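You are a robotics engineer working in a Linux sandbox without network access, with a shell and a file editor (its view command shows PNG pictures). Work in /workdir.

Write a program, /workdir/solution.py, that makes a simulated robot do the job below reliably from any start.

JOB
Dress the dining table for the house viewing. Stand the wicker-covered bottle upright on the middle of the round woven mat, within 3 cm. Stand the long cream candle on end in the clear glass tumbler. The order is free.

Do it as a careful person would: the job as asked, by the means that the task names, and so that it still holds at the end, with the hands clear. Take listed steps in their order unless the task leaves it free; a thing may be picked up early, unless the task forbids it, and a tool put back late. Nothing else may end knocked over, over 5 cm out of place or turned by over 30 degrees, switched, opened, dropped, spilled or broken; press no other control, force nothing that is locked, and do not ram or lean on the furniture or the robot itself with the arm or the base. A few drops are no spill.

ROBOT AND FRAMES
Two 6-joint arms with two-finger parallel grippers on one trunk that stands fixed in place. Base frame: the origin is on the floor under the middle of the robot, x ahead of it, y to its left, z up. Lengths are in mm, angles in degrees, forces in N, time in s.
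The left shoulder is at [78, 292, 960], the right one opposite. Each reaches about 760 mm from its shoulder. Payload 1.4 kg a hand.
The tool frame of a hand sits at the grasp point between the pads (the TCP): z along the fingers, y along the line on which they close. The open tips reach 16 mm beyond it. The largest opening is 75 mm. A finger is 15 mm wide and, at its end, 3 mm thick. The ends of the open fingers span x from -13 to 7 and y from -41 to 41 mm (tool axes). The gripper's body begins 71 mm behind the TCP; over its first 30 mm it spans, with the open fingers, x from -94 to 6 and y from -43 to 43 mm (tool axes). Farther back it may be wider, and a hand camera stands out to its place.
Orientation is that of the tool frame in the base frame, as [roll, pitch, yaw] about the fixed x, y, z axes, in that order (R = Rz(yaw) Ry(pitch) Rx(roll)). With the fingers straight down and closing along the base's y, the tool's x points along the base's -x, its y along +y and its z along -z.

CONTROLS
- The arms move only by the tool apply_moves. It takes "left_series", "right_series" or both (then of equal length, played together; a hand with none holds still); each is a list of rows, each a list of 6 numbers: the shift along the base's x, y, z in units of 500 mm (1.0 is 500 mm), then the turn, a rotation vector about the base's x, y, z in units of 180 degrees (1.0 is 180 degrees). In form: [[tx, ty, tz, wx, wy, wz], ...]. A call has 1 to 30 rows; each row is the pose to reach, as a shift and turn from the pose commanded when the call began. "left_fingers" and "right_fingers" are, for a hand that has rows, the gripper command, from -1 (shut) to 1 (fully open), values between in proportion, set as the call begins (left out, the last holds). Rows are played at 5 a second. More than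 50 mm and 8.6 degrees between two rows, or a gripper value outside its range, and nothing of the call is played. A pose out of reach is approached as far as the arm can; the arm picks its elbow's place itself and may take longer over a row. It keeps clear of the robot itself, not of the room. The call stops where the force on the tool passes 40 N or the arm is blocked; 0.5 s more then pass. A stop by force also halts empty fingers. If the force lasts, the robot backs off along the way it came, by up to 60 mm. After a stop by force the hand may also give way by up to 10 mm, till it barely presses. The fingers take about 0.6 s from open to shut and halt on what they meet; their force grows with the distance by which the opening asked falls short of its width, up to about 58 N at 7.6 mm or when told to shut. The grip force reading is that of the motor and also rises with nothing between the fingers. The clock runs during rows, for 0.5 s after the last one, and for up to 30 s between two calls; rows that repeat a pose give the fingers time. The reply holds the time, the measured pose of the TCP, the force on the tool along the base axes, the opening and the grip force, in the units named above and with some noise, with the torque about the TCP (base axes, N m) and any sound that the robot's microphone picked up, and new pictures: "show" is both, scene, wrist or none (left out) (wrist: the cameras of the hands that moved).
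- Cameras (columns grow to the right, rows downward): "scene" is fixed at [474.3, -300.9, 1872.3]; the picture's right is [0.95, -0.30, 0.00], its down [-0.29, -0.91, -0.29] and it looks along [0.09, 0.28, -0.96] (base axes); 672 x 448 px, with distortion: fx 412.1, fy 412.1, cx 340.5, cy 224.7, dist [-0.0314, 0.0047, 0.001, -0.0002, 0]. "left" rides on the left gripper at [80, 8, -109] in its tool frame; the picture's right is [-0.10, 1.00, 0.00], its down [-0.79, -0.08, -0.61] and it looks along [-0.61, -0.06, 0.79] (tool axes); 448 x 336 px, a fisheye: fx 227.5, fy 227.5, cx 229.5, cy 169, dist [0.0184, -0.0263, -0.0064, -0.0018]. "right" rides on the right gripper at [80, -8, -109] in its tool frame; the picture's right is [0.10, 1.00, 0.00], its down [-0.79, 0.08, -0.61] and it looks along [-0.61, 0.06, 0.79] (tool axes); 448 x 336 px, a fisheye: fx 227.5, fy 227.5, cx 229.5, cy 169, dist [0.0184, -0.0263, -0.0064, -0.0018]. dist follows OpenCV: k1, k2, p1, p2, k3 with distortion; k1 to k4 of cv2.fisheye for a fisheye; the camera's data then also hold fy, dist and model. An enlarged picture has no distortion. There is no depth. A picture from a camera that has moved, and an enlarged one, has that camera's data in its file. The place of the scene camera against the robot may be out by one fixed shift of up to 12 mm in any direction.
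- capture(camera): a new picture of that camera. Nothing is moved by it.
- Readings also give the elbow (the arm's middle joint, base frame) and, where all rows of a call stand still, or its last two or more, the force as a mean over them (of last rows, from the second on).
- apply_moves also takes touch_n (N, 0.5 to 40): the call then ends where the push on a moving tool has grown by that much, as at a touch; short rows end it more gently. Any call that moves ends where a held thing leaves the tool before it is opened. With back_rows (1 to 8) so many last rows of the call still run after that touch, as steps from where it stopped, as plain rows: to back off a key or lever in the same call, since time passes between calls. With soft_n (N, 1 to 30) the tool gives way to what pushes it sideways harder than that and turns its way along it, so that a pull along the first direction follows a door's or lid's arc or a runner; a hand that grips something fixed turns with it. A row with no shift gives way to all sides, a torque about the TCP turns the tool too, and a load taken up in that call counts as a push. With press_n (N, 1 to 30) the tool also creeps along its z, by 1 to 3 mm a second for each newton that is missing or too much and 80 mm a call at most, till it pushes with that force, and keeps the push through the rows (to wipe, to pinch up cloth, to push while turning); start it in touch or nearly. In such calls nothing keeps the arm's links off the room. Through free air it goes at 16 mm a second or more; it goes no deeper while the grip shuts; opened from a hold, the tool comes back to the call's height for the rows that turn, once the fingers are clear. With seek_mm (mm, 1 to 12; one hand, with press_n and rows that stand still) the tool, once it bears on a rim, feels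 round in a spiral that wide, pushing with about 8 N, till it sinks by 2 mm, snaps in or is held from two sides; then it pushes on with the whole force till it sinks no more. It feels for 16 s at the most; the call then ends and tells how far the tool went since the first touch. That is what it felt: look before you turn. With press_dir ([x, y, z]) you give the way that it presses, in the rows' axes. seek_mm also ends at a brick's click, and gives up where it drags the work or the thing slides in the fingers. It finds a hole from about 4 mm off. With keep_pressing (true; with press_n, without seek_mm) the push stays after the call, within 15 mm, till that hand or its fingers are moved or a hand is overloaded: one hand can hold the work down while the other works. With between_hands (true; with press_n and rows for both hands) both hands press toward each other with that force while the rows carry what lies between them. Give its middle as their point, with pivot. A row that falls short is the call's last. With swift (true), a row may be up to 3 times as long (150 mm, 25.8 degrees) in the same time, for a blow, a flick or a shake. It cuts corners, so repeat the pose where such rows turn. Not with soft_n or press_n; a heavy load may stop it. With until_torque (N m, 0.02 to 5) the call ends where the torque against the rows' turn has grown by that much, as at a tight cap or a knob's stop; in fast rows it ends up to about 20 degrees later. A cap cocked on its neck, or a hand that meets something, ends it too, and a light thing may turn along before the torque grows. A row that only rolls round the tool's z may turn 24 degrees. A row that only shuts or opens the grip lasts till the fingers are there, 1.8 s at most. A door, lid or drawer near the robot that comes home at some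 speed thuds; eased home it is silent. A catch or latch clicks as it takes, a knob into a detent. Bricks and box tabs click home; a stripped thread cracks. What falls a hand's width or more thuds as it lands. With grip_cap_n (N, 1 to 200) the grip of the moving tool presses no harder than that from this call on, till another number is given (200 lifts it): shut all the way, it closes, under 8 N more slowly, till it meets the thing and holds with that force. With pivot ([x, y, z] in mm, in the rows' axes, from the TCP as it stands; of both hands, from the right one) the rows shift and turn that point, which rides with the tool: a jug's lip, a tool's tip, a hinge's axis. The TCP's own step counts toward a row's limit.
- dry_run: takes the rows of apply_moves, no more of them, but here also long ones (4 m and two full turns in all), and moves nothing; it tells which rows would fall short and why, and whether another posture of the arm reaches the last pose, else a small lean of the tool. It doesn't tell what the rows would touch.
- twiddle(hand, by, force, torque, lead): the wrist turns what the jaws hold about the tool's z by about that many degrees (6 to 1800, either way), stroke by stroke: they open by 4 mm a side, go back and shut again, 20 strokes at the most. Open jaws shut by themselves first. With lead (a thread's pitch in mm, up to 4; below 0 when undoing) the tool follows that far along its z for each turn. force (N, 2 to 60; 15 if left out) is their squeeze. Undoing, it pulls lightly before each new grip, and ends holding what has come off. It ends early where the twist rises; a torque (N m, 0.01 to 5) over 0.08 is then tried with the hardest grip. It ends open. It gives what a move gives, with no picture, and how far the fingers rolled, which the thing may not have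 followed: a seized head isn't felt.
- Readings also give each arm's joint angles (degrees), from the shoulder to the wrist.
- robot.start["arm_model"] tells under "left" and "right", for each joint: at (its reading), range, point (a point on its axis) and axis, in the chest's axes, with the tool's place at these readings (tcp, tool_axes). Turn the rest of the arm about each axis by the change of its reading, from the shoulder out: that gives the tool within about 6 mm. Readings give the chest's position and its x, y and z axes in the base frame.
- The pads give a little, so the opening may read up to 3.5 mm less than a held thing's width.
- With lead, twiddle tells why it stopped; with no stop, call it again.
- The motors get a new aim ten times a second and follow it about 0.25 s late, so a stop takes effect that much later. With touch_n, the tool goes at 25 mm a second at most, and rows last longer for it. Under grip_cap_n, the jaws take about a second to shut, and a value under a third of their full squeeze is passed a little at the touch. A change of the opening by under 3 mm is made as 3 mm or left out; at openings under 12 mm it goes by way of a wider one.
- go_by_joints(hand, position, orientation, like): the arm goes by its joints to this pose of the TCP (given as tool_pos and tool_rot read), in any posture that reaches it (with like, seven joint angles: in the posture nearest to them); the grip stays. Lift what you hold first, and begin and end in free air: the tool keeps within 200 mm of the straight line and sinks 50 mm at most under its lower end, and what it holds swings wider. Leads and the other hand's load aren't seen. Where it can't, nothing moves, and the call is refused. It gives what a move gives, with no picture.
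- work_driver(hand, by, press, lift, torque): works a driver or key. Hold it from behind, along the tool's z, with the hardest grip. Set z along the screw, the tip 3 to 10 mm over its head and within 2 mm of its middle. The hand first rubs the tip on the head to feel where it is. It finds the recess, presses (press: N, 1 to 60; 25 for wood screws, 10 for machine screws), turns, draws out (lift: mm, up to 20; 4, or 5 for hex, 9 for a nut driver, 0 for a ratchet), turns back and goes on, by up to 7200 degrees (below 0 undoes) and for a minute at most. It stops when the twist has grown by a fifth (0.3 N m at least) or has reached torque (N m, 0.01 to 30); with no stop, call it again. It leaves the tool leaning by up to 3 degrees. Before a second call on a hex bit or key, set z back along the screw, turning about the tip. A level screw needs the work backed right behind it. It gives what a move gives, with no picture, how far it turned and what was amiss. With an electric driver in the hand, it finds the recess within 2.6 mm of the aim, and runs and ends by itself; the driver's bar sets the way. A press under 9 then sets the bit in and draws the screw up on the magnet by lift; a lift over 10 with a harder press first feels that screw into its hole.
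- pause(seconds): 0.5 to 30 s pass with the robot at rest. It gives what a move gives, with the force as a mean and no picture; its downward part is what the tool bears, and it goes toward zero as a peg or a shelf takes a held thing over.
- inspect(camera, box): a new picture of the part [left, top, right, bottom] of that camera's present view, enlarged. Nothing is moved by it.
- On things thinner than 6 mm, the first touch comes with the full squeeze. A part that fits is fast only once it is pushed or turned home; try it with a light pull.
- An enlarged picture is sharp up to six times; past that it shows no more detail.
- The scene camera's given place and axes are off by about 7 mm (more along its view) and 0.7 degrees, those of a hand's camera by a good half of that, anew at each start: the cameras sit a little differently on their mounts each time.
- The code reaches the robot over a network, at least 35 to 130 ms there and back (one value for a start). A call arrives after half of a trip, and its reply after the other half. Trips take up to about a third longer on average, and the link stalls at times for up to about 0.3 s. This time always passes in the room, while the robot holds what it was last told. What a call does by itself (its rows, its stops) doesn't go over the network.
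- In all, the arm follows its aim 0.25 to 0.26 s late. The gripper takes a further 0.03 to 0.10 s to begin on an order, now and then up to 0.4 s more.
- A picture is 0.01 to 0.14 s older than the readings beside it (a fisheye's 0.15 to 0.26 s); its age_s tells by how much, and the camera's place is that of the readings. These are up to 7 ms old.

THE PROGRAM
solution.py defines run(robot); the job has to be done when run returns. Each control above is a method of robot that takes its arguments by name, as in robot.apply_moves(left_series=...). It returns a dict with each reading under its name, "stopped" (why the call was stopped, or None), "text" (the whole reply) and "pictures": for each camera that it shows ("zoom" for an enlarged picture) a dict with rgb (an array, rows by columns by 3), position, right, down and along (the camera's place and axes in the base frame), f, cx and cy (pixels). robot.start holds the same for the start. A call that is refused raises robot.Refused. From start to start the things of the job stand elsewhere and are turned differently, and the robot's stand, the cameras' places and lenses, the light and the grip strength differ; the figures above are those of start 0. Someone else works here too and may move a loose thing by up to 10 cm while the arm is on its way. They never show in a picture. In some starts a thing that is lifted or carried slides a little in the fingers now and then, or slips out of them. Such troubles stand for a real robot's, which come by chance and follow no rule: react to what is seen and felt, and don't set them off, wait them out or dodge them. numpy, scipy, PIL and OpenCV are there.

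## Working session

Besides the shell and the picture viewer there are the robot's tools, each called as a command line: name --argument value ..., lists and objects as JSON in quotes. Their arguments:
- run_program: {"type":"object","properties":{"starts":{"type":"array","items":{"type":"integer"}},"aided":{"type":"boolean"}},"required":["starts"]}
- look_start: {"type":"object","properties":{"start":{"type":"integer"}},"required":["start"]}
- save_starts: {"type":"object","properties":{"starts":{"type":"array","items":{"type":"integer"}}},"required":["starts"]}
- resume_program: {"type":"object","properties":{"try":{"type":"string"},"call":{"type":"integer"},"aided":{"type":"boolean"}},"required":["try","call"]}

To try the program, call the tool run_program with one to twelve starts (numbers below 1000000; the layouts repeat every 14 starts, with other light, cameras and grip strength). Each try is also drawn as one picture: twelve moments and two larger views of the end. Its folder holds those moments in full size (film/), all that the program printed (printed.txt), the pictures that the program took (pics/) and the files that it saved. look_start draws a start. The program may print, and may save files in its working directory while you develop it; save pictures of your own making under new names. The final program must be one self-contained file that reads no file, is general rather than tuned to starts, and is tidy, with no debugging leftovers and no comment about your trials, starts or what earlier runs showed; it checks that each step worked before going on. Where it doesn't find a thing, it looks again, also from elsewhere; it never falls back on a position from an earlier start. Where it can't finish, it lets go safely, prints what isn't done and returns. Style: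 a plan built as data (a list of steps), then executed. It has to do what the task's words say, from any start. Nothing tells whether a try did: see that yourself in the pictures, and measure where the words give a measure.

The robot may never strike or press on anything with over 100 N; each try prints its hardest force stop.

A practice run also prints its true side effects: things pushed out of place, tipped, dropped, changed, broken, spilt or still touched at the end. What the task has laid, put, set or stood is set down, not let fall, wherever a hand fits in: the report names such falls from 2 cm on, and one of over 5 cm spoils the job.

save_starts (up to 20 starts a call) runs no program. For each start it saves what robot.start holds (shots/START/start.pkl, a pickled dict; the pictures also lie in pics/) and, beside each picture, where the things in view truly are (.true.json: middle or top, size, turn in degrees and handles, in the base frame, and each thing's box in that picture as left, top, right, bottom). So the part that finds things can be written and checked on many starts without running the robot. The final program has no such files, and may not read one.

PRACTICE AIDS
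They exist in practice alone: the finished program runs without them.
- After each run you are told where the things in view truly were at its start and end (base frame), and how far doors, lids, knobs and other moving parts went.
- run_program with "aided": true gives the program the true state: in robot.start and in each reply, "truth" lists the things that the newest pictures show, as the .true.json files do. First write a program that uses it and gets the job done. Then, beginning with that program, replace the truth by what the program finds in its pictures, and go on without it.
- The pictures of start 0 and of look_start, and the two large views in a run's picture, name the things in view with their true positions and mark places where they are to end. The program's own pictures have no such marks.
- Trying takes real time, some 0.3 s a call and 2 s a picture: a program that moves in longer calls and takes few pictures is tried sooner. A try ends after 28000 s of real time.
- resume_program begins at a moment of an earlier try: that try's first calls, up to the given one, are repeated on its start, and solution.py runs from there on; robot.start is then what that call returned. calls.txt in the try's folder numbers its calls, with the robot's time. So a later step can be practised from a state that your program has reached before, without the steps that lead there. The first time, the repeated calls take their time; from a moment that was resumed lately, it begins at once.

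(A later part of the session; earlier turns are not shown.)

```bash
cd /workdir && sed -n 520,1030p solution.py
```

```text
    for angle in angles:
        di, dj = heading(angle + 90)[:2] * 18 / plan.cell
        streak = np.minimum(*[gain * (layer - np.maximum(shifted(layer, di, dj), shifted(layer, -di, -dj)))
                              for gain, layer in zip((1, 2), layers)])
        kernel = np.zeros((81, 81), np.float32)
        ends = [np.round(40 + s * heading(angle)[1::-1] * CANDLE_LENGTH / 2 / plan.cell) for s in (1, -1)]
        cv2.line(kernel, *[tuple(map(int, end)) for end in ends], 1.0, 2)
        scores.append(cv2.filter2D(np.clip(streak, -0.1, 0.4), -1, kernel / kernel.sum()))
    guesses = []
    for middle, cell in plan.peaks(np.max(scores, 0), 2, TABLE_Z + 10):
        axis = heading(angles[np.argmax(scores, 0)[cell]])
        guesses.append(Candle(middle - axis * CANDLE_LENGTH / 2, axis))
    return guesses


def fit_lying_candle(view, guess):
    """The lying candle; its taper tells the foot from the wick."""
    middle = guess.foot + guess.axis * CANDLE_LENGTH / 2
    across = np.cross(UP, guess.axis)

    def pose(rows):
        axis = heading(rows[:, 2])
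        return middle + rows[:, :1] * guess.axis + rows[:, 1:2] * across - axis * CANDLE_LENGTH / 2, axis

    def score(rows):
        return view.step(*candle_outline(view, *pose(rows)), WAX, (1.5, 4), 0.5).mean(-1)

    fits = [maximise(score, [0, 0, azimuth_of(guess.axis) + flip], [10, 4, 2], 12, 120) for flip in (0, 180)]
    row, quality = best_of(fits)
    foot, axis = pose(row[None])
    return Candle(foot[0], axis[0]), quality


def fit_near_candle(view, guess, whole):
    """The lying candle as a hand camera sees it, whose own height and lean are unsure.

    Only a view of the whole candle is searched widely, and tells where along its line it lies.
    """
    middle = guess.foot + guess.axis * CANDLE_LENGTH / 2
    axes = np.array([guess.axis, np.cross(UP, guess.axis), UP])
    doubt = np.array([0.0 if whole else 0.001, 0.0, 0.00004, 0.0, 0.0006])

    def pose(rows):
        axis = mix(mix(axes[0], axes[1], rows[:, 3]), UP, rows[:, 4])
        return middle + rows[:, :3] @ axes - axis * CANDLE_LENGTH / 2, axis

    def score(rows, widths=(1.0, 2.5)):
        edges = view.step(*candle_outline(view, *pose(rows)), WAX, widths, 0.4, unseen=0.3)
        return 0.6 * edges[:, :-14].mean(-1) + 0.4 * edges[:, -14:].mean(-1) - np.square(rows) @ doubt

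    start = np.zeros(5)
    if whole:
        grid = np.array(list(product(range(-96, 97, 8), range(-110, 111, 5), [0], range(-18, 19, 4), [0])), float)
        start = grid[np.argmax(score(grid, (6.0,)))]
    start = maximise(lambda rows: score(rows, (2.5, 5.0)), start, [8, 4, 10, 3, 2], 10)[0]
    row, quality = maximise(score, start, [4, 1.5, 6, 1, 2], 14)
    axis = mix(axes[0], axes[1], row[3])
    return Candle(middle + row[:3] @ axes - axis * CANDLE_LENGTH / 2, axis), quality


def fit_upright_candle(view, guess, lean):
    """A candle on end, off plumb by about `lean`, whose foot's height is known.

    Its dark wick proves the fit; the dark hand may hide parts of it.
    """
    ray, backdrop = unit(guess - view.position), np.median(view.logs @ CREAM) - 0.05
    shade, wood = view.shade(), np.percentile(view.logs @ IVORY, 15) + 0.11
    size = int(view.focal[0] * 4.0 / norm(guess + CANDLE_LENGTH * UP - view.position)) | 1
    disc = cv2.getStructuringElement(cv2.MORPH_ELLIPSE, (size + 2, size + 2))
    specks = cv2.dilate(cv2.morphologyEx(view.logs, cv2.MORPH_BLACKHAT, disc), disc, iterations=2)

    def pose(rows):
        foot = guess + vec(rows[:, 0], rows[:, 1], 0.0)
        return foot, unit(guess + vec(rows[:, 2], rows[:, 3], CANDLE_LENGTH) - foot)

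    def marks(foot, axis, widths):
        """How sharp the outline is, how much of it is in plain view, and how clear the wick is."""
        points, outward = candle_outline(view, foot, axis)
        inside, outside = (view.colour(points + w * outward) for w in (-2.0, 2.0))
        edges = view.step(points, outward, CREAM, widths, 0.07, least=backdrop)
        edges = np.clip(edges, -0.2, ramp(inside @ IVORY, wood, 0.08))
        lit = ramp(inside @ RED, shade, 0.2)
        weights = lit * (0.3 + 0.7 * ramp(outside @ RED, shade, 0.2)) / 14.0
        weights[:, :-14] *= (0.15 + 1.5 * norm(np.cross(axis, ray)))[:, None]
        wick = ramp(view.colour(foot + CANDLE_LENGTH * axis, specks) @ LIGHT, 0.0, 0.45)
        extent = weights.sum(-1)
        return dot(weights, edges) / (extent + 0.05), extent, wick * ramp(lit[:, -7:].mean(-1), 0.0, 0.6)

    def score(rows, widths):
        foot, axis = pose(rows)
        sharpness, extent, wick = marks(foot, axis, widths)
        return extent * (sharpness - 0.35) + 0.3 * wick - 0.06 * np.degrees(norm(flat(axis))) / lean

    rows = np.random.default_rng(0).standard_t(4, (16000, 4)) * [18.0, 18.0, 4.0 * lean, 4.0 * lean]
    rows[:, 2:] += rows[:, :2]
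    rows, fits = rows[np.argsort(-score(rows, (5.0,)))], []
    for _ in range(10):
        row = maximise(lambda rows: score(rows, (2.0, 5.0)), rows[0], [7.0] * 4, 8, 160)[0]
        fits.append(maximise(lambda rows: score(rows, (0.8, 2.0)), row, [3.0] * 4, 8, 120))
        rows = rows[np.minimum(norm(rows - rows[0]), norm(rows - fits[-1][0])) > 14.0]
    foot, axis = pose(best_of(fits)[0][None])
    sharpness, _, wick = np.ravel(marks(foot, axis, (0.8, 2.0)))
    return Candle(foot[0], axis[0]), sharpness * wick


def neck_outline(view, neck, up):
    """Points round the bottle's neck, shoulder and stopper as the camera sees these."""
    neck, up = neck[:, None], up[:, None]
    heights = np.concatenate([np.linspace(-36.0, 4.0, 14), np.linspace(25.0, 42.0, 8)])
    profile = np.transpose(NECK_PROFILE)
    radius = np.interp(heights, *profile)
    slope = (np.interp(heights + 2, *profile) - np.interp(heights - 2, *profile)) / 4
    middle = neck + heights[:, None] * up
    rise = dot(view.position - middle, up)
    toward = view.position - middle - rise[..., None] * up
    graze = np.degrees(np.arccos(np.clip((radius + slope * rise) / norm(toward), -1, 1)))
    toward = unit(toward)
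    points, outward = [], []
    for sign in (1, -1):
        radial = mix(toward, np.cross(up, toward), sign * graze)
        points.append(middle + radius[:, None] * radial)
        outward.append(unit(radial - slope[:, None] * up))
    top_edge = toward[:, -1:] * np.where(rise[:, -1:, None] > 0, -1.0, 1.0)
    radial = mix(top_edge, np.cross(up, top_edge), np.linspace(-65.0, 65.0, 16))
    points.append(neck + NECK_PROFILE[-1][0] * up + NECK_PROFILE[-1][1] * radial)
    outward.append(unit(up + 0.5 * radial))
    return np.concatenate(points, 1), np.concatenate(outward, 1)


def collar_outline(view, neck, up):
    """Points round the near half of the wicker ring on the bottle's neck."""
    centre, up = (neck + COLLAR_RISE * up)[:, None], up[:, None]
    across = unit(np.cross(up, view.position - centre))
    toward = np.cross(across, up)
    rounds = np.concatenate([np.linspace(-105.0, -75.0, 7), np.linspace(-65.0, 65.0, 10), np.linspace(75.0, 105.0, 7),
                             np.linspace(-45.0, 45.0, 8)])
    middle = centre + COLLAR_RADIUS * mix(toward, across, rounds)
    outward = unit(np.cross(view.position - middle, mix(toward, across, rounds + 90.0)))
    outward[:, -8:] *= -1
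    return middle + COLLAR_CANE * outward, outward


def neck_edges(view, neck, up, widths):
    return np.hstack([view.step(*neck_outline(view, neck, up), GLASS, widths, 0.3),
                      view.step(*collar_outline(view, neck, up), -PALE, widths, 0.25)])


def sight_axes(view, point):
    ahead = unit(point - view.position)
    across = unit(np.cross(UP, ahead))
    return np.array([ahead, across, np.cross(ahead, across)])


def guess_neck(view, guess):
    """Search beside the guess, at its distance, for the bottle's neck."""
    necks = guess + np.array(list(product([0], range(-120, 121, 4), range(-60, 61, 4)))) @ sight_axes(view, guess)
    return necks[np.argmax(neck_edges(view, necks, np.tile(UP, (len(necks), 1)), (3.0,)).mean(-1))]


def fit_neck(view, guess, handle, trust):
    """The point on the bottle's axis where its neck is gripped; `trust` is that in the guess's distance."""
    axes = sight_axes(view, guess)
    reach, height = np.linspace(HANDLE_PATH[:-1], HANDLE_PATH[1:], 4).reshape(-1, 2).T
    cane = reach[:, None] * heading(handle) + (height[:, None] - NECK_HEIGHT) * UP

    def pose(rows):
        return guess + rows[:, :3] @ axes, unit(UP + np.radians(rows[:, 3:]) @ axes[:2])

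    def score(rows):
        return neck_edges(view, *pose(rows), widths)[:, seen].mean(-1) - np.square(rows) @ [trust, 0, 0, 2e-4, 2e-4]

    row = np.zeros(5)
    for widths, spread, rounds in (((2.0, 4.0), [12, 3, 3, 3, 3], 8), ((0.8, 2.0), [6, 1, 1, 3, 2], 14)):
        neck, up = pose(row[None])
        points = np.vstack([outline(view, neck, up)[0][0] for outline in (neck_outline, collar_outline)])
        seen = norm(np.cross(neck + cane - view.position, unit(points - view.position)[:, None])).min(-1) > 8.5
        row, quality = maximise(score, row, spread, rounds)
    return Neck(*(part[0] for part in pose(row[None]))), quality

# ---------------------------------------------------------------- moving

FEELING_STEP = 4.0


class Trouble(Exception):
    """A step did not work out."""


def attempt(action, *arguments):
    """Whether the action went through."""
    try:
        action(*arguments)
    except Trouble as trouble:
        print("trouble:", trouble)
        return False
    return True


def angle_between(a, b):
    return np.degrees(Rotation.from_matrix(a @ np.swapaxes(b, -1, -2)).magnitude())


class Arm:
    """One arm; it keeps track of its commanded pose, from which the robot counts all rows."""

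    def __init__(self, job, side):
        self.job, self.side = job, side
        self.chain = Chain(job.readings["arm_model"][side], np.array(job.readings["chest position"]))
        self.commanded = self.position, self.axes
        self.camera_error = np.zeros(3)  # in the tool frame

    def read(self, name):
        return np.array(self.job.readings[f"{self.side}_{name}"], float)

    @property
    def position(self):
        return self.read("tool_pos")

    @property
    def axes(self):
        return Rotation.from_euler("xyz", self.read("tool_rot"), degrees=True).as_matrix()

    @property
    def q(self):
        return self.read("joint angles")[JOINTS]

    @property
    def opening(self):
        return float(self.read("opening"))

    def look(self):
        """A view from the hand camera, whose place on the hand is put right by the fingers that it shows."""
        picture = self.job.robot.capture(camera=self.side)["pictures"][self.side]
        error, quality = fit_fingers(View(picture), self.position, self.axes, self.opening)
        if quality > 0.7:
            self.camera_error = error
        return View(picture, self.side, self.axes @ self.camera_error)

    def room(self, position, axes):
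        return self.chain.margin(self.chain.joints(position, axes))

    def play(self, poses, opening=None):
        """Go through the poses, one a row."""
        positions, axes = (np.array(part) for part in zip(*poses))
        if np.isnan(positions).any() or self.room(*poses[-1]) < min(0.0, self.room(*self.commanded) - 2.0):
            raise Trouble(f"a pose is out of the {self.side} arm's reach")
        for first in range(0, len(poses), 30):
            part = slice(first, first + 30)
            turns = Rotation.from_matrix(axes[part] @ self.commanded[1].T).as_rotvec() / np.pi
            orders = {f"{self.side}_series": np.hstack([(positions[part] - self.commanded[0]) / 500, turns]).tolist()}
            if opening is not None:
                orders[f"{self.side}_fingers"] = float(np.clip(opening / 37.5 - 1.0, -1.0, 1.0))
            try:
                self.job.readings = self.job.robot.apply_moves(**orders)
            except self.job.robot.Refused as refusal:
                raise Trouble(refusal) from refusal
            self.commanded = positions[part][-1], axes[part][-1]
            if self.job.readings["stopped"] or norm(self.position - self.commanded[0]) > 45:
                self.commanded = self.position, self.axes
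                raise Trouble(self.job.readings["stopped"] or f"the {self.side} arm fell short")

    def line(self, position, axes=None, pace=20.0, opening=None):
        """Go straight, by `pace` mm a row."""
        start, start_axes = self.commanded
        spin = Rotation.from_matrix((start_axes if axes is None else axes) @ start_axes.T).as_rotvec()
        rows = int(max(norm(position - start) / pace, np.degrees(norm(spin)) / min(6.0, pace / 2))) + 1
        self.play([(start + (position - start) * t, Rotation.from_rotvec(spin * t).as_matrix() @ start_axes)
                   for t in np.minimum(np.arange(1, rows + 2) / rows, 1.0)], opening)

    def shift(self, by, pace=20.0, opening=None):
        self.line(self.commanded[0] + by, pace=pace, opening=opening)

    def draw_back(self, by):
        """Shift as far as the joints allow."""
        shares = np.linspace(0.1, 1.0, 10)
        free = np.cumprod(self.room(self.commanded[0] + shares[:, None] * by, self.commanded[1]) > 0)
        self.shift(by * free.mean(), pace=12.0)

    def reach(self, position, axes, pace=10.0, within=2.0, rounds=3):
        """Bring the measured pose to the given one, making up for what the joints lag."""
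        for _ in range(rounds):
            if norm(position - self.position) < within and angle_between(axes, self.axes) < within / 2:
                return
            self.line(self.commanded[0] + position - self.position, axes @ self.axes.T @ self.commanded[1], pace)

    def rest(self, rows=5, opening=None):
        self.play([self.commanded] * rows, opening)

    def sink(self, free, limit, way=-UP):
        """Go down by `free`, then feel on till the hand stays behind its command, and take the push off again."""
        self.shift(free * way, pace=8.0)
        lags = [dot(self.commanded[0] - self.position, way)] * 2
        for _ in range(int(limit / FEELING_STEP)):
            self.play([(self.commanded[0] + FEELING_STEP * way, self.commanded[1])])
            lags.append(dot(self.commanded[0] - self.position, way))
            push, halted = lags[-1] - sorted(lags[-8:])[1], lags[-1] - lags[-3] > FEELING_STEP
            if push > (7.2 if halted else 12.0):
                self.shift(-push * way)
                return
        raise Trouble(f"the {self.side} hand met nothing on its way down")

    def travel(self, goal, posts, load=(), opening=None, pace=35.0):
        """Go to joint angles through free air; `load` holds balls that cover a held thing."""
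        if self.chain.margin(goal) < 0:
            raise Trouble(f"a pose is out of the {self.side} arm's reach")
        if norm(self.position - self.commanded[0]) > 14 or angle_between(self.axes, self.commanded[1]) > 4:
            self.commanded = self.position, self.axes
        hand = np.vstack([hand_balls(max(self.opening, opening or 0.0)), np.reshape(load, (-1, 4))])
        start = self.chain.joints(*self.commanded)
        stops = route(self.chain, np.where(np.isnan(start), self.q, start), goal, hand, posts)
        path = np.concatenate([np.linspace(a, b, 200) for a, b in zip(stops, stops[1:])])
        positions, axes = self.chain.pose(path)
        effort = np.maximum(norm(np.diff(positions, axis=0)) / pace, angle_between(axes[1:], axes[:-1]) / 6.5).cumsum()
        rows = np.searchsorted(effort, np.linspace(0.0, effort[-1], int(effort[-1]) + 2)[1:-1])
        self.play([(positions[i + 1], axes[i + 1]) for i in [*rows, -2, -2]], opening)


# ---------------------------------------------------------------- choosing poses

# A hold on the candle: how far from its foot, with the hand camera toward the foot (1) or the wick (-1),
# and by how much the fingers lean toward the foot. While the candle lies, they may also roll round it.
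Grip = namedtuple("Grip", "along flip lean")
STANDING_GRIPS = np.array(list(product((135, 150, 165), (1, -1), (10, 17, 24, 31))), float)
LAYING_GRIPS = np.array(list(product((30, 55, 80, 100, 120, 140, 165, 190), (1, -1), range(-48, 49, 12))), float)
ROLLS = np.array([0.0, 8.0, -8.0, 15.0, -15.0, 21.0, -21.0, 28.0, -28.0, 34.0, -34.0])
CANDLE_OPENING, FULL_OPENING = 52.0, 75.0
PICK_RISE, PLACE_RISE, RETREAT = 70.0, 140.0, 60.0
NECK_DIP, NECK_SHORT, NECK_STANDOFF = 9.0, 9.0, 28.0
CARRY_HEIGHT = 28.0  # of the bottle over the mat
CAMERA_PLACE, CAMERA_AXIS = np.array([80.0, 0.0, -109.0]), np.array([-0.61, 0.0, 0.79])  # in the tool frame
EASY = 12.0


def as_grip(rows):
    return Grip(*np.moveaxis(rows, -1, 0))


def grip_pose(grip, candle, inward):
    """The tool pose that holds the candle; `inward` is square to the candle and points from the hand to it."""
    along, flip, lean = (np.asarray(part) for part in grip)
    return (candle.foot + along[..., None] * candle.axis - 9.0 * inward,
            frame(flip[..., None] * mix(inward, -candle.axis, lean + 90.0), mix(inward, -candle.axis, lean)))


def way_down(candle, roll):
    """The way along which the rolled fingers come down on the lying candle."""
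    return mix(-UP, unit(np.cross(candle.axis, UP)), np.asarray(roll))


def lying_pose(grip, candle, roll, rise=0.0):
    position, axes = grip_pose(grip, candle, way_down(candle, roll))
    return position - np.asarray(rise)[..., None] * way_down(candle, roll), axes


def standing_pose(grip, rim, azimuth):
    return grip_pose(grip, Candle(flat(rim) + TUMBLER_FLOOR_Z * UP, UP), heading(azimuth))


def candle_balls(grip):
    """Balls that cover the held candle, in the tool frame."""
    position, axes = grip_pose(grip, Candle(np.zeros(3), UP), heading(0.0))
    centres = (np.linspace(0.0, CANDLE_LENGTH, 9)[:, None] * UP - position) @ axes
    return np.column_stack([centres, np.full(len(centres), 12.0)])


def ease(chain, pose, shifts, hand, posts):
    """The least room, in degrees to a joint's limit or mm to a collision, at a pose moved by each shift."""
    rooms = []
    for shift in shifts:
        q = chain.joints(pose[0] + shift, pose[1])
        centres, radii = chain.balls(q, hand)
        rooms += [chain.margin(q), chain.slack(q) - 12.0, clearance(centres, radii, posts), chain.camera_room(centres)]
    return np.min(rooms, 0)


def ease_lying(chain, grip, candle, posts, rolls=ROLLS):
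    """The ease of holding the lying candle, and the best roll for it; a small roll is preferred."""
    hand = hand_balls(CANDLE_OPENING, fingertips=False)
    rooms = [ease(chain, lying_pose(grip, candle, roll), (0.0, -PICK_RISE * way_down(candle, roll)), hand, posts)
             for roll in rolls]
    rooms = [np.minimum(room, 22.0) * (1.0 - abs(roll) / 60.0) for room, roll in zip(rooms, rolls)]
    return np.max(rooms, 0), rolls[np.argmax(rooms, 0)]


def viewing_pose(chain, grip, candle, roll, posts):
    """A pose over the lying candle from which the hand camera sees both its ends."""
    back, lean, rise = np.array(list(product(range(0, 141, 20), (0, 8, 16, 24), (100, 130, 160))), float).T
    held = Grip(grip.along - grip.flip * back, np.full(len(back), grip.flip), grip.lean + grip.flip * lean)
    positions, axes = lying_pose(held, candle, roll, rise)
    ends = candle.foot + np.array([[0.0], [CANDLE_LENGTH]]) * candle.axis
    rays = (ends - positions[:, None]) @ axes - CAMERA_PLACE
    angles = atan(rays[..., 0], rays[..., 2]) - atan(CAMERA_AXIS[0], CAMERA_AXIS[2])
    hidden = np.maximum(angles.max(-1) - 30.0, 0.0) + np.maximum(-8.0 - angles.min(-1), 0.0)
    rooms = ease(chain, (positions, axes), (0.0,), hand_balls(FULL_OPENING), posts)
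    best = np.argmax(3.0 * np.minimum(rooms, EASY) - hidden - 0.02 * back - 0.05 * lean - 0.02 * rise)
    return positions[best], axes[best]


def choose_sides(chain, grips, rim, eye, posts):
    """For each grip: the best azimuth from which to stand the candle in the tumbler, and its ease.

    Azimuths from which the arm leaves the camera at `eye` a view of the candle's foot are preferred.
    """
    azimuths = azimuth_of(rim - chain.base) + np.arange(-80.0, 81.0, 5.0)
    pose = standing_pose(as_grip(grips[:, None]), rim, azimuths)
    rooms = ease(chain, pose, (0.0, PLACE_RISE * UP, -RETREAT * heading(azimuths)), hand_balls(CANDLE_OPENING), posts)
    centres, radii = chain.balls(chain.joints(*pose), hand_balls(18.0, False))
    foot = flat(rim) + TUMBLER_FLOOR_Z * UP
    view = np.nan_to_num((norm(np.cross(centres - foot, unit(eye - foot))) - radii).min(-1))
    best = np.argmax(3.0 * np.minimum(rooms, EASY + 3) + 0.2 * rooms + 0.5 * np.clip(view, -20.0, 30.0), -1)
    return azimuths[best], rooms[np.arange(len(grips)), best]


def free_spots(chain, places, inside):
    """Candles that would lie flat on the table top, and the room round each."""
    x, y, yaw = np.array(list(product(range(280, 680, 15), range(-260, 260, 20), range(0, 360, 15))), float).T
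    points = (vec(x, y + chain.base[1], TABLE_Z + CANDLE_RADIUS)[:, None]
              + np.linspace(-0.5, 0.5, 7)[:, None] * CANDLE_LENGTH * heading(yaw)[:, None])
    gaps = [inside(points[..., :2]) - 15.0]
    for name, radius in (("mat", MAT_RADIUS), ("tumbler", TUMBLER_RADIUS + 10.0), ("bottle", BASKET_RADIUS + 10.0)):
        if name in places:
            gaps.append(norm(flat(points - (places[name].base if name == "bottle" else places[name]))) - radius)
    room = np.min(gaps, (0, 2))
    return Candle(points[room > 10, 0], heading(yaw[room > 10])), room[room > 10]


def choose_relaying(chain, grips, taking, spots, room, standing_grips, posts):
    """One of the grips, whose ease of taking is given, and a spot from which a standing grip can take the candle."""
    onward = np.max([ease_lying(chain, as_grip(row), spots, posts, ROLLS[:5])[0] for row in standing_grips], 0)
    handy = onward > 5.0
    spots, room, onward = Candle(spots.foot[handy], spots.axis[handy]), room[handy], onward[handy]
    merits = taking - 0.03 * abs(as_grip(grips).lean) - 0.09 * abs(as_grip(grips).along - 105.0)
    options = []
    for i in np.argsort(-merits) if handy.any() else ():
        if taking[i] <= 0 or len(options) == 10:
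            continue
        laying = np.minimum(ease_lying(chain, as_grip(grips[i]), spots, posts, ROLLS[:5])[0], onward)
        worth = np.minimum(laying, EASY + 6) + 0.25 * np.minimum(room, 60.0)
        j = np.argmax(worth)
        if laying[j] > 0:
            options.append((merits[i] + worth[j], as_grip(grips[i]), Candle(spots.foot[j], spots.axis[j])))
    return max(options, key=lambda option: option[0])[1:] if options else None


def neck_pose(neck, azimuth, back=0.0, dip=NECK_DIP):
    return neck - np.asarray(back + NECK_SHORT)[..., None] * heading(azimuth), aim(azimuth, dip)


def lookout_pose(chain, neck, azimuth, farthest, posts):
    """A pose as far before the bottle's neck as is easy, from which the hand camera sees it."""
    back, dip = np.array(list(product(range(farthest, farthest // 2, -10), (9, 15, 21))), float).T
    positions, axes = neck_pose(neck + 5.0 * UP, azimuth, back, dip)
    rooms = ease(chain, (positions, axes), (0.0,), hand_balls(FULL_OPENING), posts)
    best = np.argmax(np.minimum(rooms, EASY + 6) + 0.1 * back - 0.2 * dip)
    return positions[best], axes[best]


def choose_neck_side(chain, bottle, mat, posts):
    """The merit and azimuth of the best way to the neck: the handle lies beyond it or between the fingers."""
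    swings = np.arange(-70.0, 71.0, 2.0)
    azimuths = azimuth_of(bottle.base - chain.base) + swings
    neck, goal = bottle.base + NECK_HEIGHT * UP, mat + NECK_HEIGHT * UP
    pose = neck_pose(neck, azimuths)
    rooms = ease(chain, pose, (0.0, -RETREAT * heading(azimuths)), hand_balls(FULL_OPENING), posts)
    strain = 0.0
    for (position, axes), rise in product((pose, neck_pose(goal, azimuth_of(goal - chain.base))), (0.0, CARRY_HEIGHT)):
        q = chain.joints(position + rise * UP, axes)
        loaded = q + chain.sag(q, BOTTLE_WEIGHT)
        rooms, strain = np.minimum(rooms, chain.margin(loaded)), np.maximum(strain, 2.0 * (60.0 - chain.slack(loaded)))
    aside = abs(wrap(bottle.handle - azimuths))
    in_the_way = np.interp(aside, (30.0, 90.0, 145.0, 157.0, 175.0), (0.0, 60.0, 90.0, 27.0, 0.0))
    merits = 3.0 * np.minimum(rooms, EASY) - in_the_way - strain - 0.25 * abs(swings) - 0.02 * norm(neck - chain.base)
    best = np.argmax(merits)
    return (merits[best] if rooms[best] > 0 else -np.inf), azimuths[best]


# ---------------------------------------------------------------- knowing where things are

PARKED = np.array([0.0, -45.0, 112.0, 68.0, 90.0, 0.0])
SWUNG_OUT = PARKED - [45.0, 0.0, 0.0, 0.0, 0.0, 0.0]
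LOOKOUTS = [np.array([swing, -17.0, 97.0, 82.0, 90.0, 0.0]) for swing in (-10.0, 30.0)]  # the hand looks down


def drum(base, radius, heights):
    return np.concatenate([base + height * UP + radius * heading(np.arange(0.0, 360.0, 45.0)) for height in heights])


def around_candle(candle):
    return np.vstack([drum(candle.foot + end * candle.axis, 30.0, (0.0,)) for end in (0.0, CANDLE_LENGTH)])


def gap_to(candle, point):
    """The level distance from a point to the lying candle's axis."""
    along = np.clip(dot(point - candle.foot, candle.axis), 0.0, CANDLE_LENGTH)
    return norm(flat(candle.foot + along * candle.axis - point))


def on_end(candle):
    return candle.axis[2] > 0.5


# How a thing is guessed at and fitted, what to enlarge, and the least quality of a fit that counts.
Finder = namedtuple("Finder", "guess fit extent sure")
FINDERS = {
    "mat": Finder(guess_mats, fit_mat, None, 0.3),
    "bottle": Finder(guess_bottles, fit_bottle, lambda base: drum(base, 105.0, (100.0, BOTTLE_HEIGHT)), 0.5),
    "tumbler": Finder(guess_tumblers, fit_tumbler, lambda rim: drum(rim, 70.0, (0.0,)), 0.48),
    "candle": Finder(guess_candles, fit_lying_candle, around_candle, 0.6),
}
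Hold = namedtuple("Hold", "arm grip tries")
```

```bash
cd /workdir && sed -n 1030,1510p solution.py
```

```text
class Job:
    """The robot and what is known of the table."""

    def __init__(self, robot):
        self.robot, self.readings = robot, robot.start
        self.arms = [Arm(self, side) for side in ("left", "right")]
        self.overview = View(robot.start["pictures"]["scene"])
        self.places = {"bottle": Bottle(guess_bottles(self.overview)[0], 0.0)}
        self.doubted = []  # places at which a thing was not met
        self.missed = []  # grips with which the candle was not got
        self.offset = np.zeros(3)  # from a place in the scene camera's terms to the same in the working arm's
        self.hold = None  # on the candle
        self.mat_at_first = None

    def look(self):
        return View(self.robot.capture(camera="scene")["pictures"]["scene"])

    def zoom(self, view, points):
        picture = self.robot.inspect(camera=view.camera, box=view.box(points))["pictures"]["zoom"]
        return View(picture, view.camera, view.error)

    def outlooks(self):
        """Ever more views of the table: past the parked arms, with the arms swung out, and from the hands."""
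        for stance in (PARKED, SWUNG_OUT):
            for arm in self.arms:
                self.park(arm, stance)
            self.overview = self.look()
            yield self.overview
        for arm, stance in product(self.arms, LOOKOUTS):
            if not self.holds(arm):
                self.park(arm, stance)
                yield arm.look()

    def spot_candle_in(self, rim, view):
        """The candle that stands or leans in the tumbler, or None."""
        floor = flat(rim) + TUMBLER_FLOOR_Z * UP
        closer = self.zoom(view, np.vstack([drum(floor, 45.0, (0.0,)), drum(floor, 120.0, (205.0,))]))
        candle, quality = fit_upright_candle(closer, floor, 12.0)
        return candle if quality > 0.58 and norm(candle.foot - floor) < TUMBLER_RADIUS - 4.0 else None

    def spot(self, name, view, found):
        """Where a camera sees a thing, or None."""
        rim = found.get("tumbler") if name == "candle" else None
        standing = None if rim is None else self.spot_candle_in(rim, view)
        if standing:
            return standing
        finder = FINDERS[name]
        for guess in finder.guess(view):
            place, quality = finder.fit(self.zoom(view, finder.extent(guess)) if finder.extent else view, guess)
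            if quality > finder.sure and (rim is None or gap_to(place, rim) > TUMBLER_RADIUS - 8.0):
                return raised(name, place, found.get("mat"), view.position)
        return None

    def survey(self):
        """Find all things anew, and park the arms."""
        wanted, found = [name for name in FINDERS if not (name == "candle" and self.hold)], {}
        for view in self.outlooks():
            for name in wanted:
                place = found[name] if name in found else self.spot(name, view, found)
                if place is not None:
                    found[name] = self.places[name] = place
            if len(found) == len(wanted):
                break
        for arm in self.arms:
            self.park(arm)
        self.places = found

    def place(self, name):
        if name not in self.places:
            raise Trouble(f"the {name} is not to be seen")
        return self.places[name]

    def posts(self, bottle=True):
        """What stands on the table, as posts for the arms to keep clear of."""
        posts = []
        if bottle and "bottle" in self.places:
            base = self.places["bottle"].base
            posts += [(*base[:2], radius, base[2] + height) for radius, height in BOTTLE_POSTS]
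        if "tumbler" in self.places:
            posts.append((*self.places["tumbler"][:2], TUMBLER_RADIUS + 3, TUMBLER_RIM_Z))
        if "candle" in self.places and on_end(self.places["candle"]):
            foot, axis = self.places["candle"]
            posts += [(*(foot + s * axis)[:2], 15.0, (foot + s * axis)[2] + 10) for s in (130.0, 180.0, CANDLE_LENGTH)]
        return posts

    def holds(self, arm):
        return self.hold is not None and self.hold.arm is arm

    def park(self, arm, stance=PARKED):
        """Bring an arm to a stance, if it can be done in three goes."""
        for _ in range(3):
            if abs(arm.q - stance).max() > 6:
                attempt(arm.travel, stance, self.posts(), candle_balls(self.hold.grip) if self.holds(arm) else ())

    def doubt(self, name, place):
        """A thing that is not met where it was seen may have been moved: look and plan anew, once for each place."""
        if all(norm(place - other) > 15 for other in self.doubted):
            self.doubted.append(place)
            raise Trouble(f"the {name} may have been moved")


def raised(name, place, mat, eye):
    """The finders take things to rest on the table: put those that are on the mat higher up their line of sight."""
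    if mat is None or name not in ("bottle", "candle"):
        return place
    seen = place[0] + (BOTTLE_HEIGHT * UP if name == "bottle" else place.axis * CANDLE_LENGTH / 2)
    if norm(flat(seen - mat)) > MAT_RADIUS:
        return place
    return type(place)(place[0] + (seen - eye) * (MAT_Z - TABLE_Z) / (seen - eye)[2], place[1])


# ---------------------------------------------------------------- the candle's steps

def roll_for(job, arm, grip, candle):
    return ease_lying(arm.chain, grip, candle, [(*(post[:2] + job.offset[:2]), *post[2:]) for post in job.posts()])[1]


def sight_lying_candle(arm, guess, whole):
    candle, quality = fit_near_candle(arm.look(), guess, whole)
    if quality < 0.4:
        raise Trouble("the hand camera does not see the candle")
    return candle


def check_tumbler(job):
    """Before the hand works low beside it: is the tumbler still where it was seen?"""
    rim = job.place("tumbler")
    _, quality = fit_tumbler(job.zoom(job.look(), drum(rim, 70.0, (0.0,))), rim)
    if quality < FINDERS["tumbler"].sure:
        job.doubt("tumbler", rim)


def check_candle_held(job, arm):
    if not 9.0 < arm.opening < 25.0:
        job.hold = None
        raise Trouble("the candle is not in the fingers")


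def pick_up_candle(job, arm, grip):
    """Come down on the lying candle, led by the hand camera, till the fingertips touch; then grip and lift."""
    expected, posts = job.place("candle"), job.posts()
    job.offset = np.zeros(3)
    pose = viewing_pose(arm.chain, grip, expected, roll_for(job, arm, grip, expected), posts)
    arm.travel(arm.chain.joints(*pose), posts, opening=FULL_OPENING)
    candle = sight_lying_candle(arm, expected, whole=True)
    off = flat(candle.foot - expected.foot + (candle.axis - expected.axis) * CANDLE_LENGTH / 2)
    if norm(off) > 40:
        job.doubt("candle", expected.foot)
    check_tumbler(job)
    job.offset = off
    job.missed.append(grip)
    roll = roll_for(job, arm, grip, candle)
    arm.travel(arm.chain.joints(*lying_pose(grip, candle, roll, PICK_RISE)), posts, opening=CANDLE_OPENING, pace=20.0)
    for rise in (55.0, 50.0):
        candle = sight_lying_candle(arm, candle, whole=False)
        arm.reach(*lying_pose(grip, candle, roll, rise), within=3.0)
    way = way_down(candle, roll)
    arm.sink(25.0, 75.0, way)
    if roll:
        arm.rest(4, opening=30.0)
        arm.sink(0.0, 40.0, way)
    arm.rest(opening=0.0)
    check_candle_held(job, arm)
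    job.hold, job.missed = Hold(arm, grip, tries=0), []
    arm.draw_back((TUMBLER_RIM_Z - TABLE_Z + 15.0) * UP)
    check_candle_held(job, arm)


def lay_candle(job, arm, grip, spot):
    """Lay the held candle down, and let it come to rest between the fingers before they leave."""
    spot = spot._replace(foot=spot.foot + job.offset)
    roll = roll_for(job, arm, grip, spot)
    way = way_down(spot, roll)
    arm.travel(arm.chain.joints(*lying_pose(grip, spot, roll, 55.0)), job.posts(), candle_balls(grip), pace=25.0)
    check_candle_held(job, arm)
    arm.reach(*lying_pose(grip, spot, roll, 55.0), within=5.0, rounds=1)
    arm.sink(22.0, 90.0, way)
    job.hold = None
    arm.rest(8, opening=arm.opening + 7.0)
    arm.rest(opening=CANDLE_OPENING - 12.0)
    arm.shift(-PICK_RISE * way, pace=12.0)


def carry_candle(job, arm, grip):
    job.hold = job.hold._replace(tries=job.hold.tries + 1)
    rim = job.place("tumbler") + job.offset
    azimuth = choose_sides(arm.chain, np.array([grip]), rim, job.overview.position + job.offset, job.posts())[0][0]
    position, axes = standing_pose(grip, rim, azimuth)
    arm.travel(arm.chain.joints(position + PLACE_RISE * UP, axes), job.posts(), candle_balls(grip), pace=25.0)
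    check_candle_held(job, arm)


def sight_held_candle(job, arm, foot_z):
    """The upright candle in the hand, and the way from its foot to the tumbler's middle."""
    view, rim = job.look(), job.place("tumbler")
    gripped = flat(arm.position + 9.0 * unit(flat(arm.axes[:, 2])))
    guess = gripped - job.offset + foot_z * UP
    closer = job.zoom(view, np.vstack([drum(guess, 60.0, (0.0, CANDLE_LENGTH)), drum(rim, 55.0, (0.0,))]))
    seen, quality = fit_tumbler(closer, rim)
    if quality < FINDERS["tumbler"].sure:
        raise Trouble("the tumbler is not seen under the candle")
    rim = job.places["tumbler"] = seen
    candle, quality = fit_upright_candle(closer, guess, 4.5)
    if quality < 0.45:
        raise Trouble("the held candle is not to be seen")
    job.offset = gripped - flat(candle.foot + job.hold.grip.along * candle.axis)
    return candle, flat(rim - candle.foot)


def righted(arm, grip, candle, way):
    """The tool pose at which the held candle is plumb, or 7 degrees nearer to it, with its foot moved along the way."""
    upright = turn(np.cross(candle.axis, UP), min(tilt_of(candle), 7.0))
    return arm.position + way + grip.along * (upright @ candle.axis - candle.axis), upright @ arm.axes


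def tilt_of(candle):
    return atan(norm(flat(candle.axis)), candle.axis[2])


def lower_candle(job, arm, grip):
    """Lower the candle plumb onto the tumbler's floor; a touch on the rim tells how high its foot is."""
    drop = grip.along + 5.0  # from the TCP to the foot, with the hand's droop
    for _ in range(3):
        for _ in range(4):
            candle, way = sight_held_candle(job, arm, arm.position[2] - drop)
            if norm(way) < 5.0 and tilt_of(candle) < 2.0:
                break
            arm.reach(*righted(arm, grip, candle, way))
        arm.sink(20.0, PLACE_RISE + 60.0)
        check_candle_held(job, arm)
        if arm.position[2] - drop < (TUMBLER_RIM_Z + TUMBLER_FLOOR_Z) / 2:
            return
        drop = arm.position[2] - TUMBLER_RIM_Z
        arm.shift(45.0 * UP, pace=10.0)
    raise Trouble("the candle does not go into the tumbler")


def right_candle(job, arm, grip):
    """Check that the candle stands inside the tumbler, and tilt it about its foot till it is plumb."""
    for good_enough in (1.2, 1.5, 1.8, 2.2, 3.0, 5.0):
        candle, way = sight_held_candle(job, arm, TUMBLER_FLOOR_Z)
        if norm(way) > TUMBLER_RADIUS:
            raise Trouble("the candle stands beside the tumbler")
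        if norm(way) > 21.0:
            position, axes = righted(arm, grip, candle, way)
            arm.shift(25.0 * UP, pace=10.0)
            arm.reach(position + 22.0 * UP, axes)
            arm.sink(15.0, 60.0)
        elif tilt_of(candle) > good_enough:
            arm.reach(*righted(arm, grip, candle, 0.0), within=1.6)
        else:
            return
        check_candle_held(job, arm)
    raise Trouble("the candle does not stand plumb")


def release_candle(job, arm):
    job.hold = None
    job.places["candle"] = Candle(flat(job.place("tumbler")) + TUMBLER_FLOOR_Z * UP, UP)
    arm.rest(8, opening=arm.opening + 8.0)
    arm.rest(opening=CANDLE_OPENING)
    arm.draw_back(-RETREAT * unit(flat(arm.axes[:, 2])))


def standing_steps(arm, grip):
    return [Step("hold the candle upright over the tumbler", carry_candle, (arm, grip)),
            Step("lower the candle into the tumbler", lower_candle, (arm, grip)),
            Step("set the candle plumb", right_candle, (arm, grip)),
            Step("let go of the candle", release_candle, (arm,))]


def ease_of_taking(job, arm, grips):
    """The ease of taking the lying candle by each grip; those that have missed it, and their like, count for less."""
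    rooms = ease_lying(arm.chain, as_grip(grips), job.place("candle"), job.posts())[0]
    for missed in job.missed:
        rooms = np.where((abs(grips - missed) <= [20.0, 0.0, 12.0]).all(-1), np.minimum(0.5 * rooms, rooms), rooms)
    return rooms


def plan_candle(job):
    """Stand the candle up directly, or first lay it so that it can be; no steps if it stands in the tumbler."""
    if not job.hold and on_end(job.place("candle")):
        return []
    rim, posts, eye = job.place("tumbler"), job.posts(), job.overview.position
    arm = job.hold.arm if job.hold else min(job.arms, key=lambda arm: norm(rim - arm.chain.base))
    standing = choose_sides(arm.chain, STANDING_GRIPS, rim, eye, posts)[1]
    if standing.max() < 0:
        raise Trouble("the tumbler is out of reach")
    if job.hold:
        grips, taking = np.array([job.hold.grip]), np.array([EASY])
        if job.hold.tries < 2 and choose_sides(arm.chain, grips, rim, eye, posts)[1][0] > 5:
            return standing_steps(arm, job.hold.grip)
    else:
        rooms = np.minimum(standing, ease_of_taking(job, arm, STANDING_GRIPS))
        grip = as_grip(STANDING_GRIPS[np.argmax(rooms)])
        direct = [Step("pick the candle up", pick_up_candle, (arm, grip)), *standing_steps(arm, grip)]
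        if rooms.max() >= min(EASY, standing.max()):
            return direct
        grips, taking = LAYING_GRIPS, ease_of_taking(job, arm, LAYING_GRIPS)
    spots, room = free_spots(arm.chain, job.places, table_room(job.overview, job.place("mat")))
    handy = STANDING_GRIPS[standing >= min(EASY + 6, standing.max())]
    relaying = choose_relaying(arm.chain, grips, taking, spots, room, handy, posts)
    if not relaying:
        if job.hold or rooms.max() < 0:
            raise Trouble("the candle cannot be brought within reach")
        return direct
    grip, spot = relaying
    laying = Step("lay the candle where it can be taken for standing", lay_candle, (arm, grip, spot))
    if job.hold:
        return [laying]
    return [Step("pick the candle up", pick_up_candle, (arm, grip)),
            Step("check the tumbler's place", check_tumbler, ()), laying]


def plan_laying_down(job):
    """Lay a candle that is still in the hand on any free spot."""
    if not job.hold:
        return []
    arm, grip = job.hold.arm, job.hold.grip
    spots, room = free_spots(arm.chain, job.places, table_room(job.overview, job.place("mat")))
    if not len(room):
        raise Trouble("there is no room to lay the candle down")
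    best = np.argmax(ease_lying(arm.chain, grip, spots, job.posts())[0] + 0.25 * np.minimum(room, 60.0))
    return [Step("lay the candle down", lay_candle, (arm, grip, Candle(spots.foot[best], spots.axis[best])))]


# ---------------------------------------------------------------- the bottle's steps

CARRY_LEAD = 6.0  # outward, for what the loaded arm stays short
WELL_CENTRED = 14.0
DRAGGED = 125.0  # farther than anyone else moves the mat


def sight_neck(job, arm, guess, first=False):
    """The bottle's neck as the hand camera sees it; at first sight it may be well nearer or farther than guessed."""
    view, handle = arm.look(), job.place("bottle").handle
    depths = (-80.0, -40.0, 0.0, 40.0, 80.0) if first else (0.0,)
    guesses = [guess_neck(view, guess + depth * unit(guess - view.position)) for depth in depths]
    closer = job.zoom(view, np.vstack([drum(guess, 45.0, (-45.0, 55.0)) for guess in guesses[first:]]))
    neck, quality = best_of(fit_neck(closer, guess, handle, 0.0 if first else 2e-4) for guess in guesses)
    if quality < 0.48:
        raise Trouble("the hand camera does not see the bottle's neck")
    return neck


def reach_for_bottle(job, arm, azimuth):
    """Bring the open fingers round the bottle's neck, led by the hand camera."""
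    expected, posts = job.place("bottle").base + NECK_HEIGHT * UP, job.posts()
    arm.travel(arm.chain.joints(*lookout_pose(arm.chain, expected, azimuth, 170, posts)), posts, opening=FULL_OPENING)
    neck = sight_neck(job, arm, expected, first=True)
    if norm(flat(neck.point - expected)) > 40:
        job.doubt("bottle", expected)
    arm.line(*lookout_pose(arm.chain, neck.point, azimuth, 75, job.posts(bottle=False)), pace=15.0)
    for look in range(5):
        neck = sight_neck(job, arm, neck.point)
        position, axes = neck_pose(neck.point, azimuth, NECK_STANDOFF)
        axes = turn(heading(azimuth), np.clip(atan(dot(neck.up, heading(azimuth - 90.0)), neck.up[2]), -5, 5)) @ axes
        if look > 0 and norm(position - arm.position) < 6.0:
            break
        arm.reach(position, axes)
    position = neck_pose(neck.point, azimuth)[0]
    arm.shift(position - arm.position, pace=8.0)
    arm.reach(position, axes, within=2.5, rounds=1)


def grip_bottle(job, arm):
    arm.rest(6, opening=0.0)
    if not 31.0 < arm.opening < 44.0:
        raise Trouble("the bottle's neck is not in the fingers")


def carry_bottle(job, arm, goal):
    """Take up the weight, carry the bottle low over the table and set the weight down at the goal, all in one move."""
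    bottle = job.place("bottle")
    start, axes = arm.position, arm.axes
    way = flat(goal - bottle.base) + CARRY_LEAD * unit(flat(goal - arm.chain.base))
    high, low = MAT_Z - bottle.base[2] + CARRY_HEIGHT, goal[2] - bottle.base[2] - 2.0
    swing = np.clip(wrap(azimuth_of(start + way - arm.chain.base) - azimuth_of(axes[:, 2])), -80.0, 80.0)
    stages = [(5, 0.0, 0.0, 1.0), (3, 0.0, high, 1.0), (12, 1.0, high, 1.0), (4, 1.0, low, 1.0), (5, 1.0, low, 0.0),
              (1, 1.0, low, 0.0)]  # rows; then share of the way, height, load
    poses, before = [], np.zeros(3)
    for rows, *after in stages:
        for share, height, load in np.linspace(before, after, rows + 1)[1:]:
            q = arm.chain.joints(start + share * way + height * UP, turn(UP, share * swing) @ axes)
            poses.append(arm.chain.pose(q + arm.chain.sag(q, load * BOTTLE_WEIGHT)))
        before = after
    lag = arm.commanded[0] - start
    try:
        arm.play([(position + lag * max(0.75 - 0.25 * row, 0.0), axes) for row, (position, axes) in enumerate(poses)])
    finally:
        job.places["bottle"] = bottle._replace(base=bottle.base + flat(arm.position - start))


def release_bottle(job, arm):
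    arm.rest(opening=FULL_OPENING)
    arm.draw_back(-80.0 * unit(flat(arm.axes[:, 2])))


def plan_bottle(job):
    """Carry the bottle by its neck to the mat's middle; no steps if it stands there."""
    bottle, mat = job.place("bottle"), job.place("mat")
    if norm(flat(bottle.base - mat)) < WELL_CENTRED:
        return []
    if job.mat_at_first is None:
        job.mat_at_first = mat
    if norm(mat - job.mat_at_first) > DRAGGED and norm(flat(bottle.base - mat)) > MAT_RADIUS:
        raise Trouble("the bottle has dragged the mat along")
    candle = job.places.get("candle")
    if candle and not on_end(candle) and gap_to(candle, mat) < BASKET_RADIUS + 30.0:
        raise Trouble("the candle lies where the bottle is to stand")
    posts = job.posts(bottle=False)
    (merit, azimuth), arm = max(((choose_neck_side(arm.chain, bottle, mat, posts), arm) for arm in job.arms),
                                key=lambda option: option[0])
    if merit == -np.inf:
        raise Trouble("the bottle or the mat is out of reach")
    return [Step("reach for the bottle", reach_for_bottle, (arm, azimuth)),
            Step("grip the bottle's neck", grip_bottle, (arm,)),
            Step("set the bottle on the mat", carry_bottle, (arm, mat)),
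            Step("let go of the bottle", release_bottle, (arm,))]


# ---------------------------------------------------------------- the plan

Step = namedtuple("Step", "words action arguments")
Goal = namedtuple("Goal", "words planner tries")
GOALS = [Goal("the candle stands in the tumbler", plan_candle, 14),
         Goal("the hands are empty", plan_laying_down, 3),
         Goal("the bottle stands on the middle of the mat", plan_bottle, 10)]


def execute(job, plan):
    for step in plan:
        print(step.words)
        step.action(job, *step.arguments)


def back_off(job):
    """After trouble: lift a held candle clear; let anything else come to rest, let it go and draw back."""
    for arm in job.arms:
        if abs(arm.q - PARKED).max() > 6:
            arm.rest(3)
            if job.holds(arm):
                attempt(check_candle_held, job, arm)
            if job.holds(arm):
                level = np.ptp(candle_balls(job.hold.grip)[:, :3] @ arm.axes[2]) < CANDLE_LENGTH / 2
                clear = TABLE_Z + PICK_RISE if level else TUMBLER_FLOOR_Z + PLACE_RISE + job.hold.grip.along
                arm.draw_back(max(clear - arm.position[2], 0.0) * UP)
            else:
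                arm.rest(opening=max(arm.opening + 35.0, CANDLE_OPENING))
                arm.draw_back(-RETREAT * arm.axes[:, 2])


def run(robot):
    """Look, plan the steps for the first goal that is not met, execute them, and look again till all are met."""
    job = Job(robot)
    tries = {goal: goal.tries for goal in GOALS}
    while True:
        job.survey()
        undone = []
        for goal in GOALS:
            try:
                plan = goal.planner(job)
            except Trouble as trouble:
                print("trouble:", trouble)
                plan = None
            if plan == []:
                continue
            undone.append(goal.words)
            if tries[goal] > 0:
                tries[goal] -= 1 if plan else 4  # a goal for which no plan is found is given up sooner
                if plan and not attempt(execute, job, plan):
                    attempt(back_off, job)
                break
        else:
            print("Not done: " + "; ".join(undone) if undone else "The table is dressed.")
            return
```

```bash
cd /workdir && ls dev/src && f=$(grep -l "^def fit_neck" dev/src/*.py) && tail -c 120 $f | cat -A | tail -4; cat dev/build.sh
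```

```text
00_head.py
10_kin.py
20_vision.py
30_arm.py
40_plan.py
50_job.py
   row, quality = maximise(score, row, spread, rounds)$
    return Neck(*(part[0] for part in pose(row[None]))), quality$
#!/bin/bash
# usage: build.sh final | dev [CHEAT]
cd /workdir
if [ "$1" = final ]; then cat dev/src/*.py | grep -v '#dev$' > solution.py
else (cat dev/src/*.py; echo "CHEAT = ${2:-0}"; cat dev/wrap.py "${@:3}") > solution.py; fi
python -m py_compile solution.py && wc -l solution.py
```

```bash
cd /workdir && echo "" >> dev/src/20_vision.py && dev/build.sh final && grep -n -B3 "^# -----" solution.py | head -50 && cp solution.py dev/final_v3.py
```

```text
1508 solution.py
30-UP = np.array([0.0, 0.0, 1.0])
31-
32-
33:# ---------------------------------------------------------------- geometry
--
116-    return best, float(best_score)
117-
118-
119:# ---------------------------------------------------------------- the arm's shape
--
248-    return stations(maximise(score, np.zeros(12), np.full(12, 14.0), 12, 128)[0][None])[0]
249-
250-
251:# ---------------------------------------------------------------- seeing
--
697-    return Neck(*(part[0] for part in pose(row[None]))), quality
698-
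699-
700:# ---------------------------------------------------------------- moving
--
835-        self.play([(positions[i + 1], axes[i + 1]) for i in [*rows, -2, -2]], opening)
836-
837-
838:# ---------------------------------------------------------------- choosing poses
--
994-    return (merits[best] if rooms[best] > 0 else -np.inf), azimuths[best]
995-
996-
997:# ---------------------------------------------------------------- knowing where things are
--
1141-    return type(place)(place[0] + (seen - eye) * (MAT_Z - TABLE_Z) / (seen - eye)[2], place[1])
1142-
1143-
1144:# ---------------------------------------------------------------- the candle's steps
--
1356-    return [Step("lay the candle down", lay_candle, (arm, grip, Candle(spots.foot[best], spots.axis[best])))]
1357-
1358-
1359:# ---------------------------------------------------------------- the bottle's steps
--
1451-            Step("let go of the bottle", release_bottle, (arm,))]
1452-
1453-
1454:# ---------------------------------------------------------------- the plan
```

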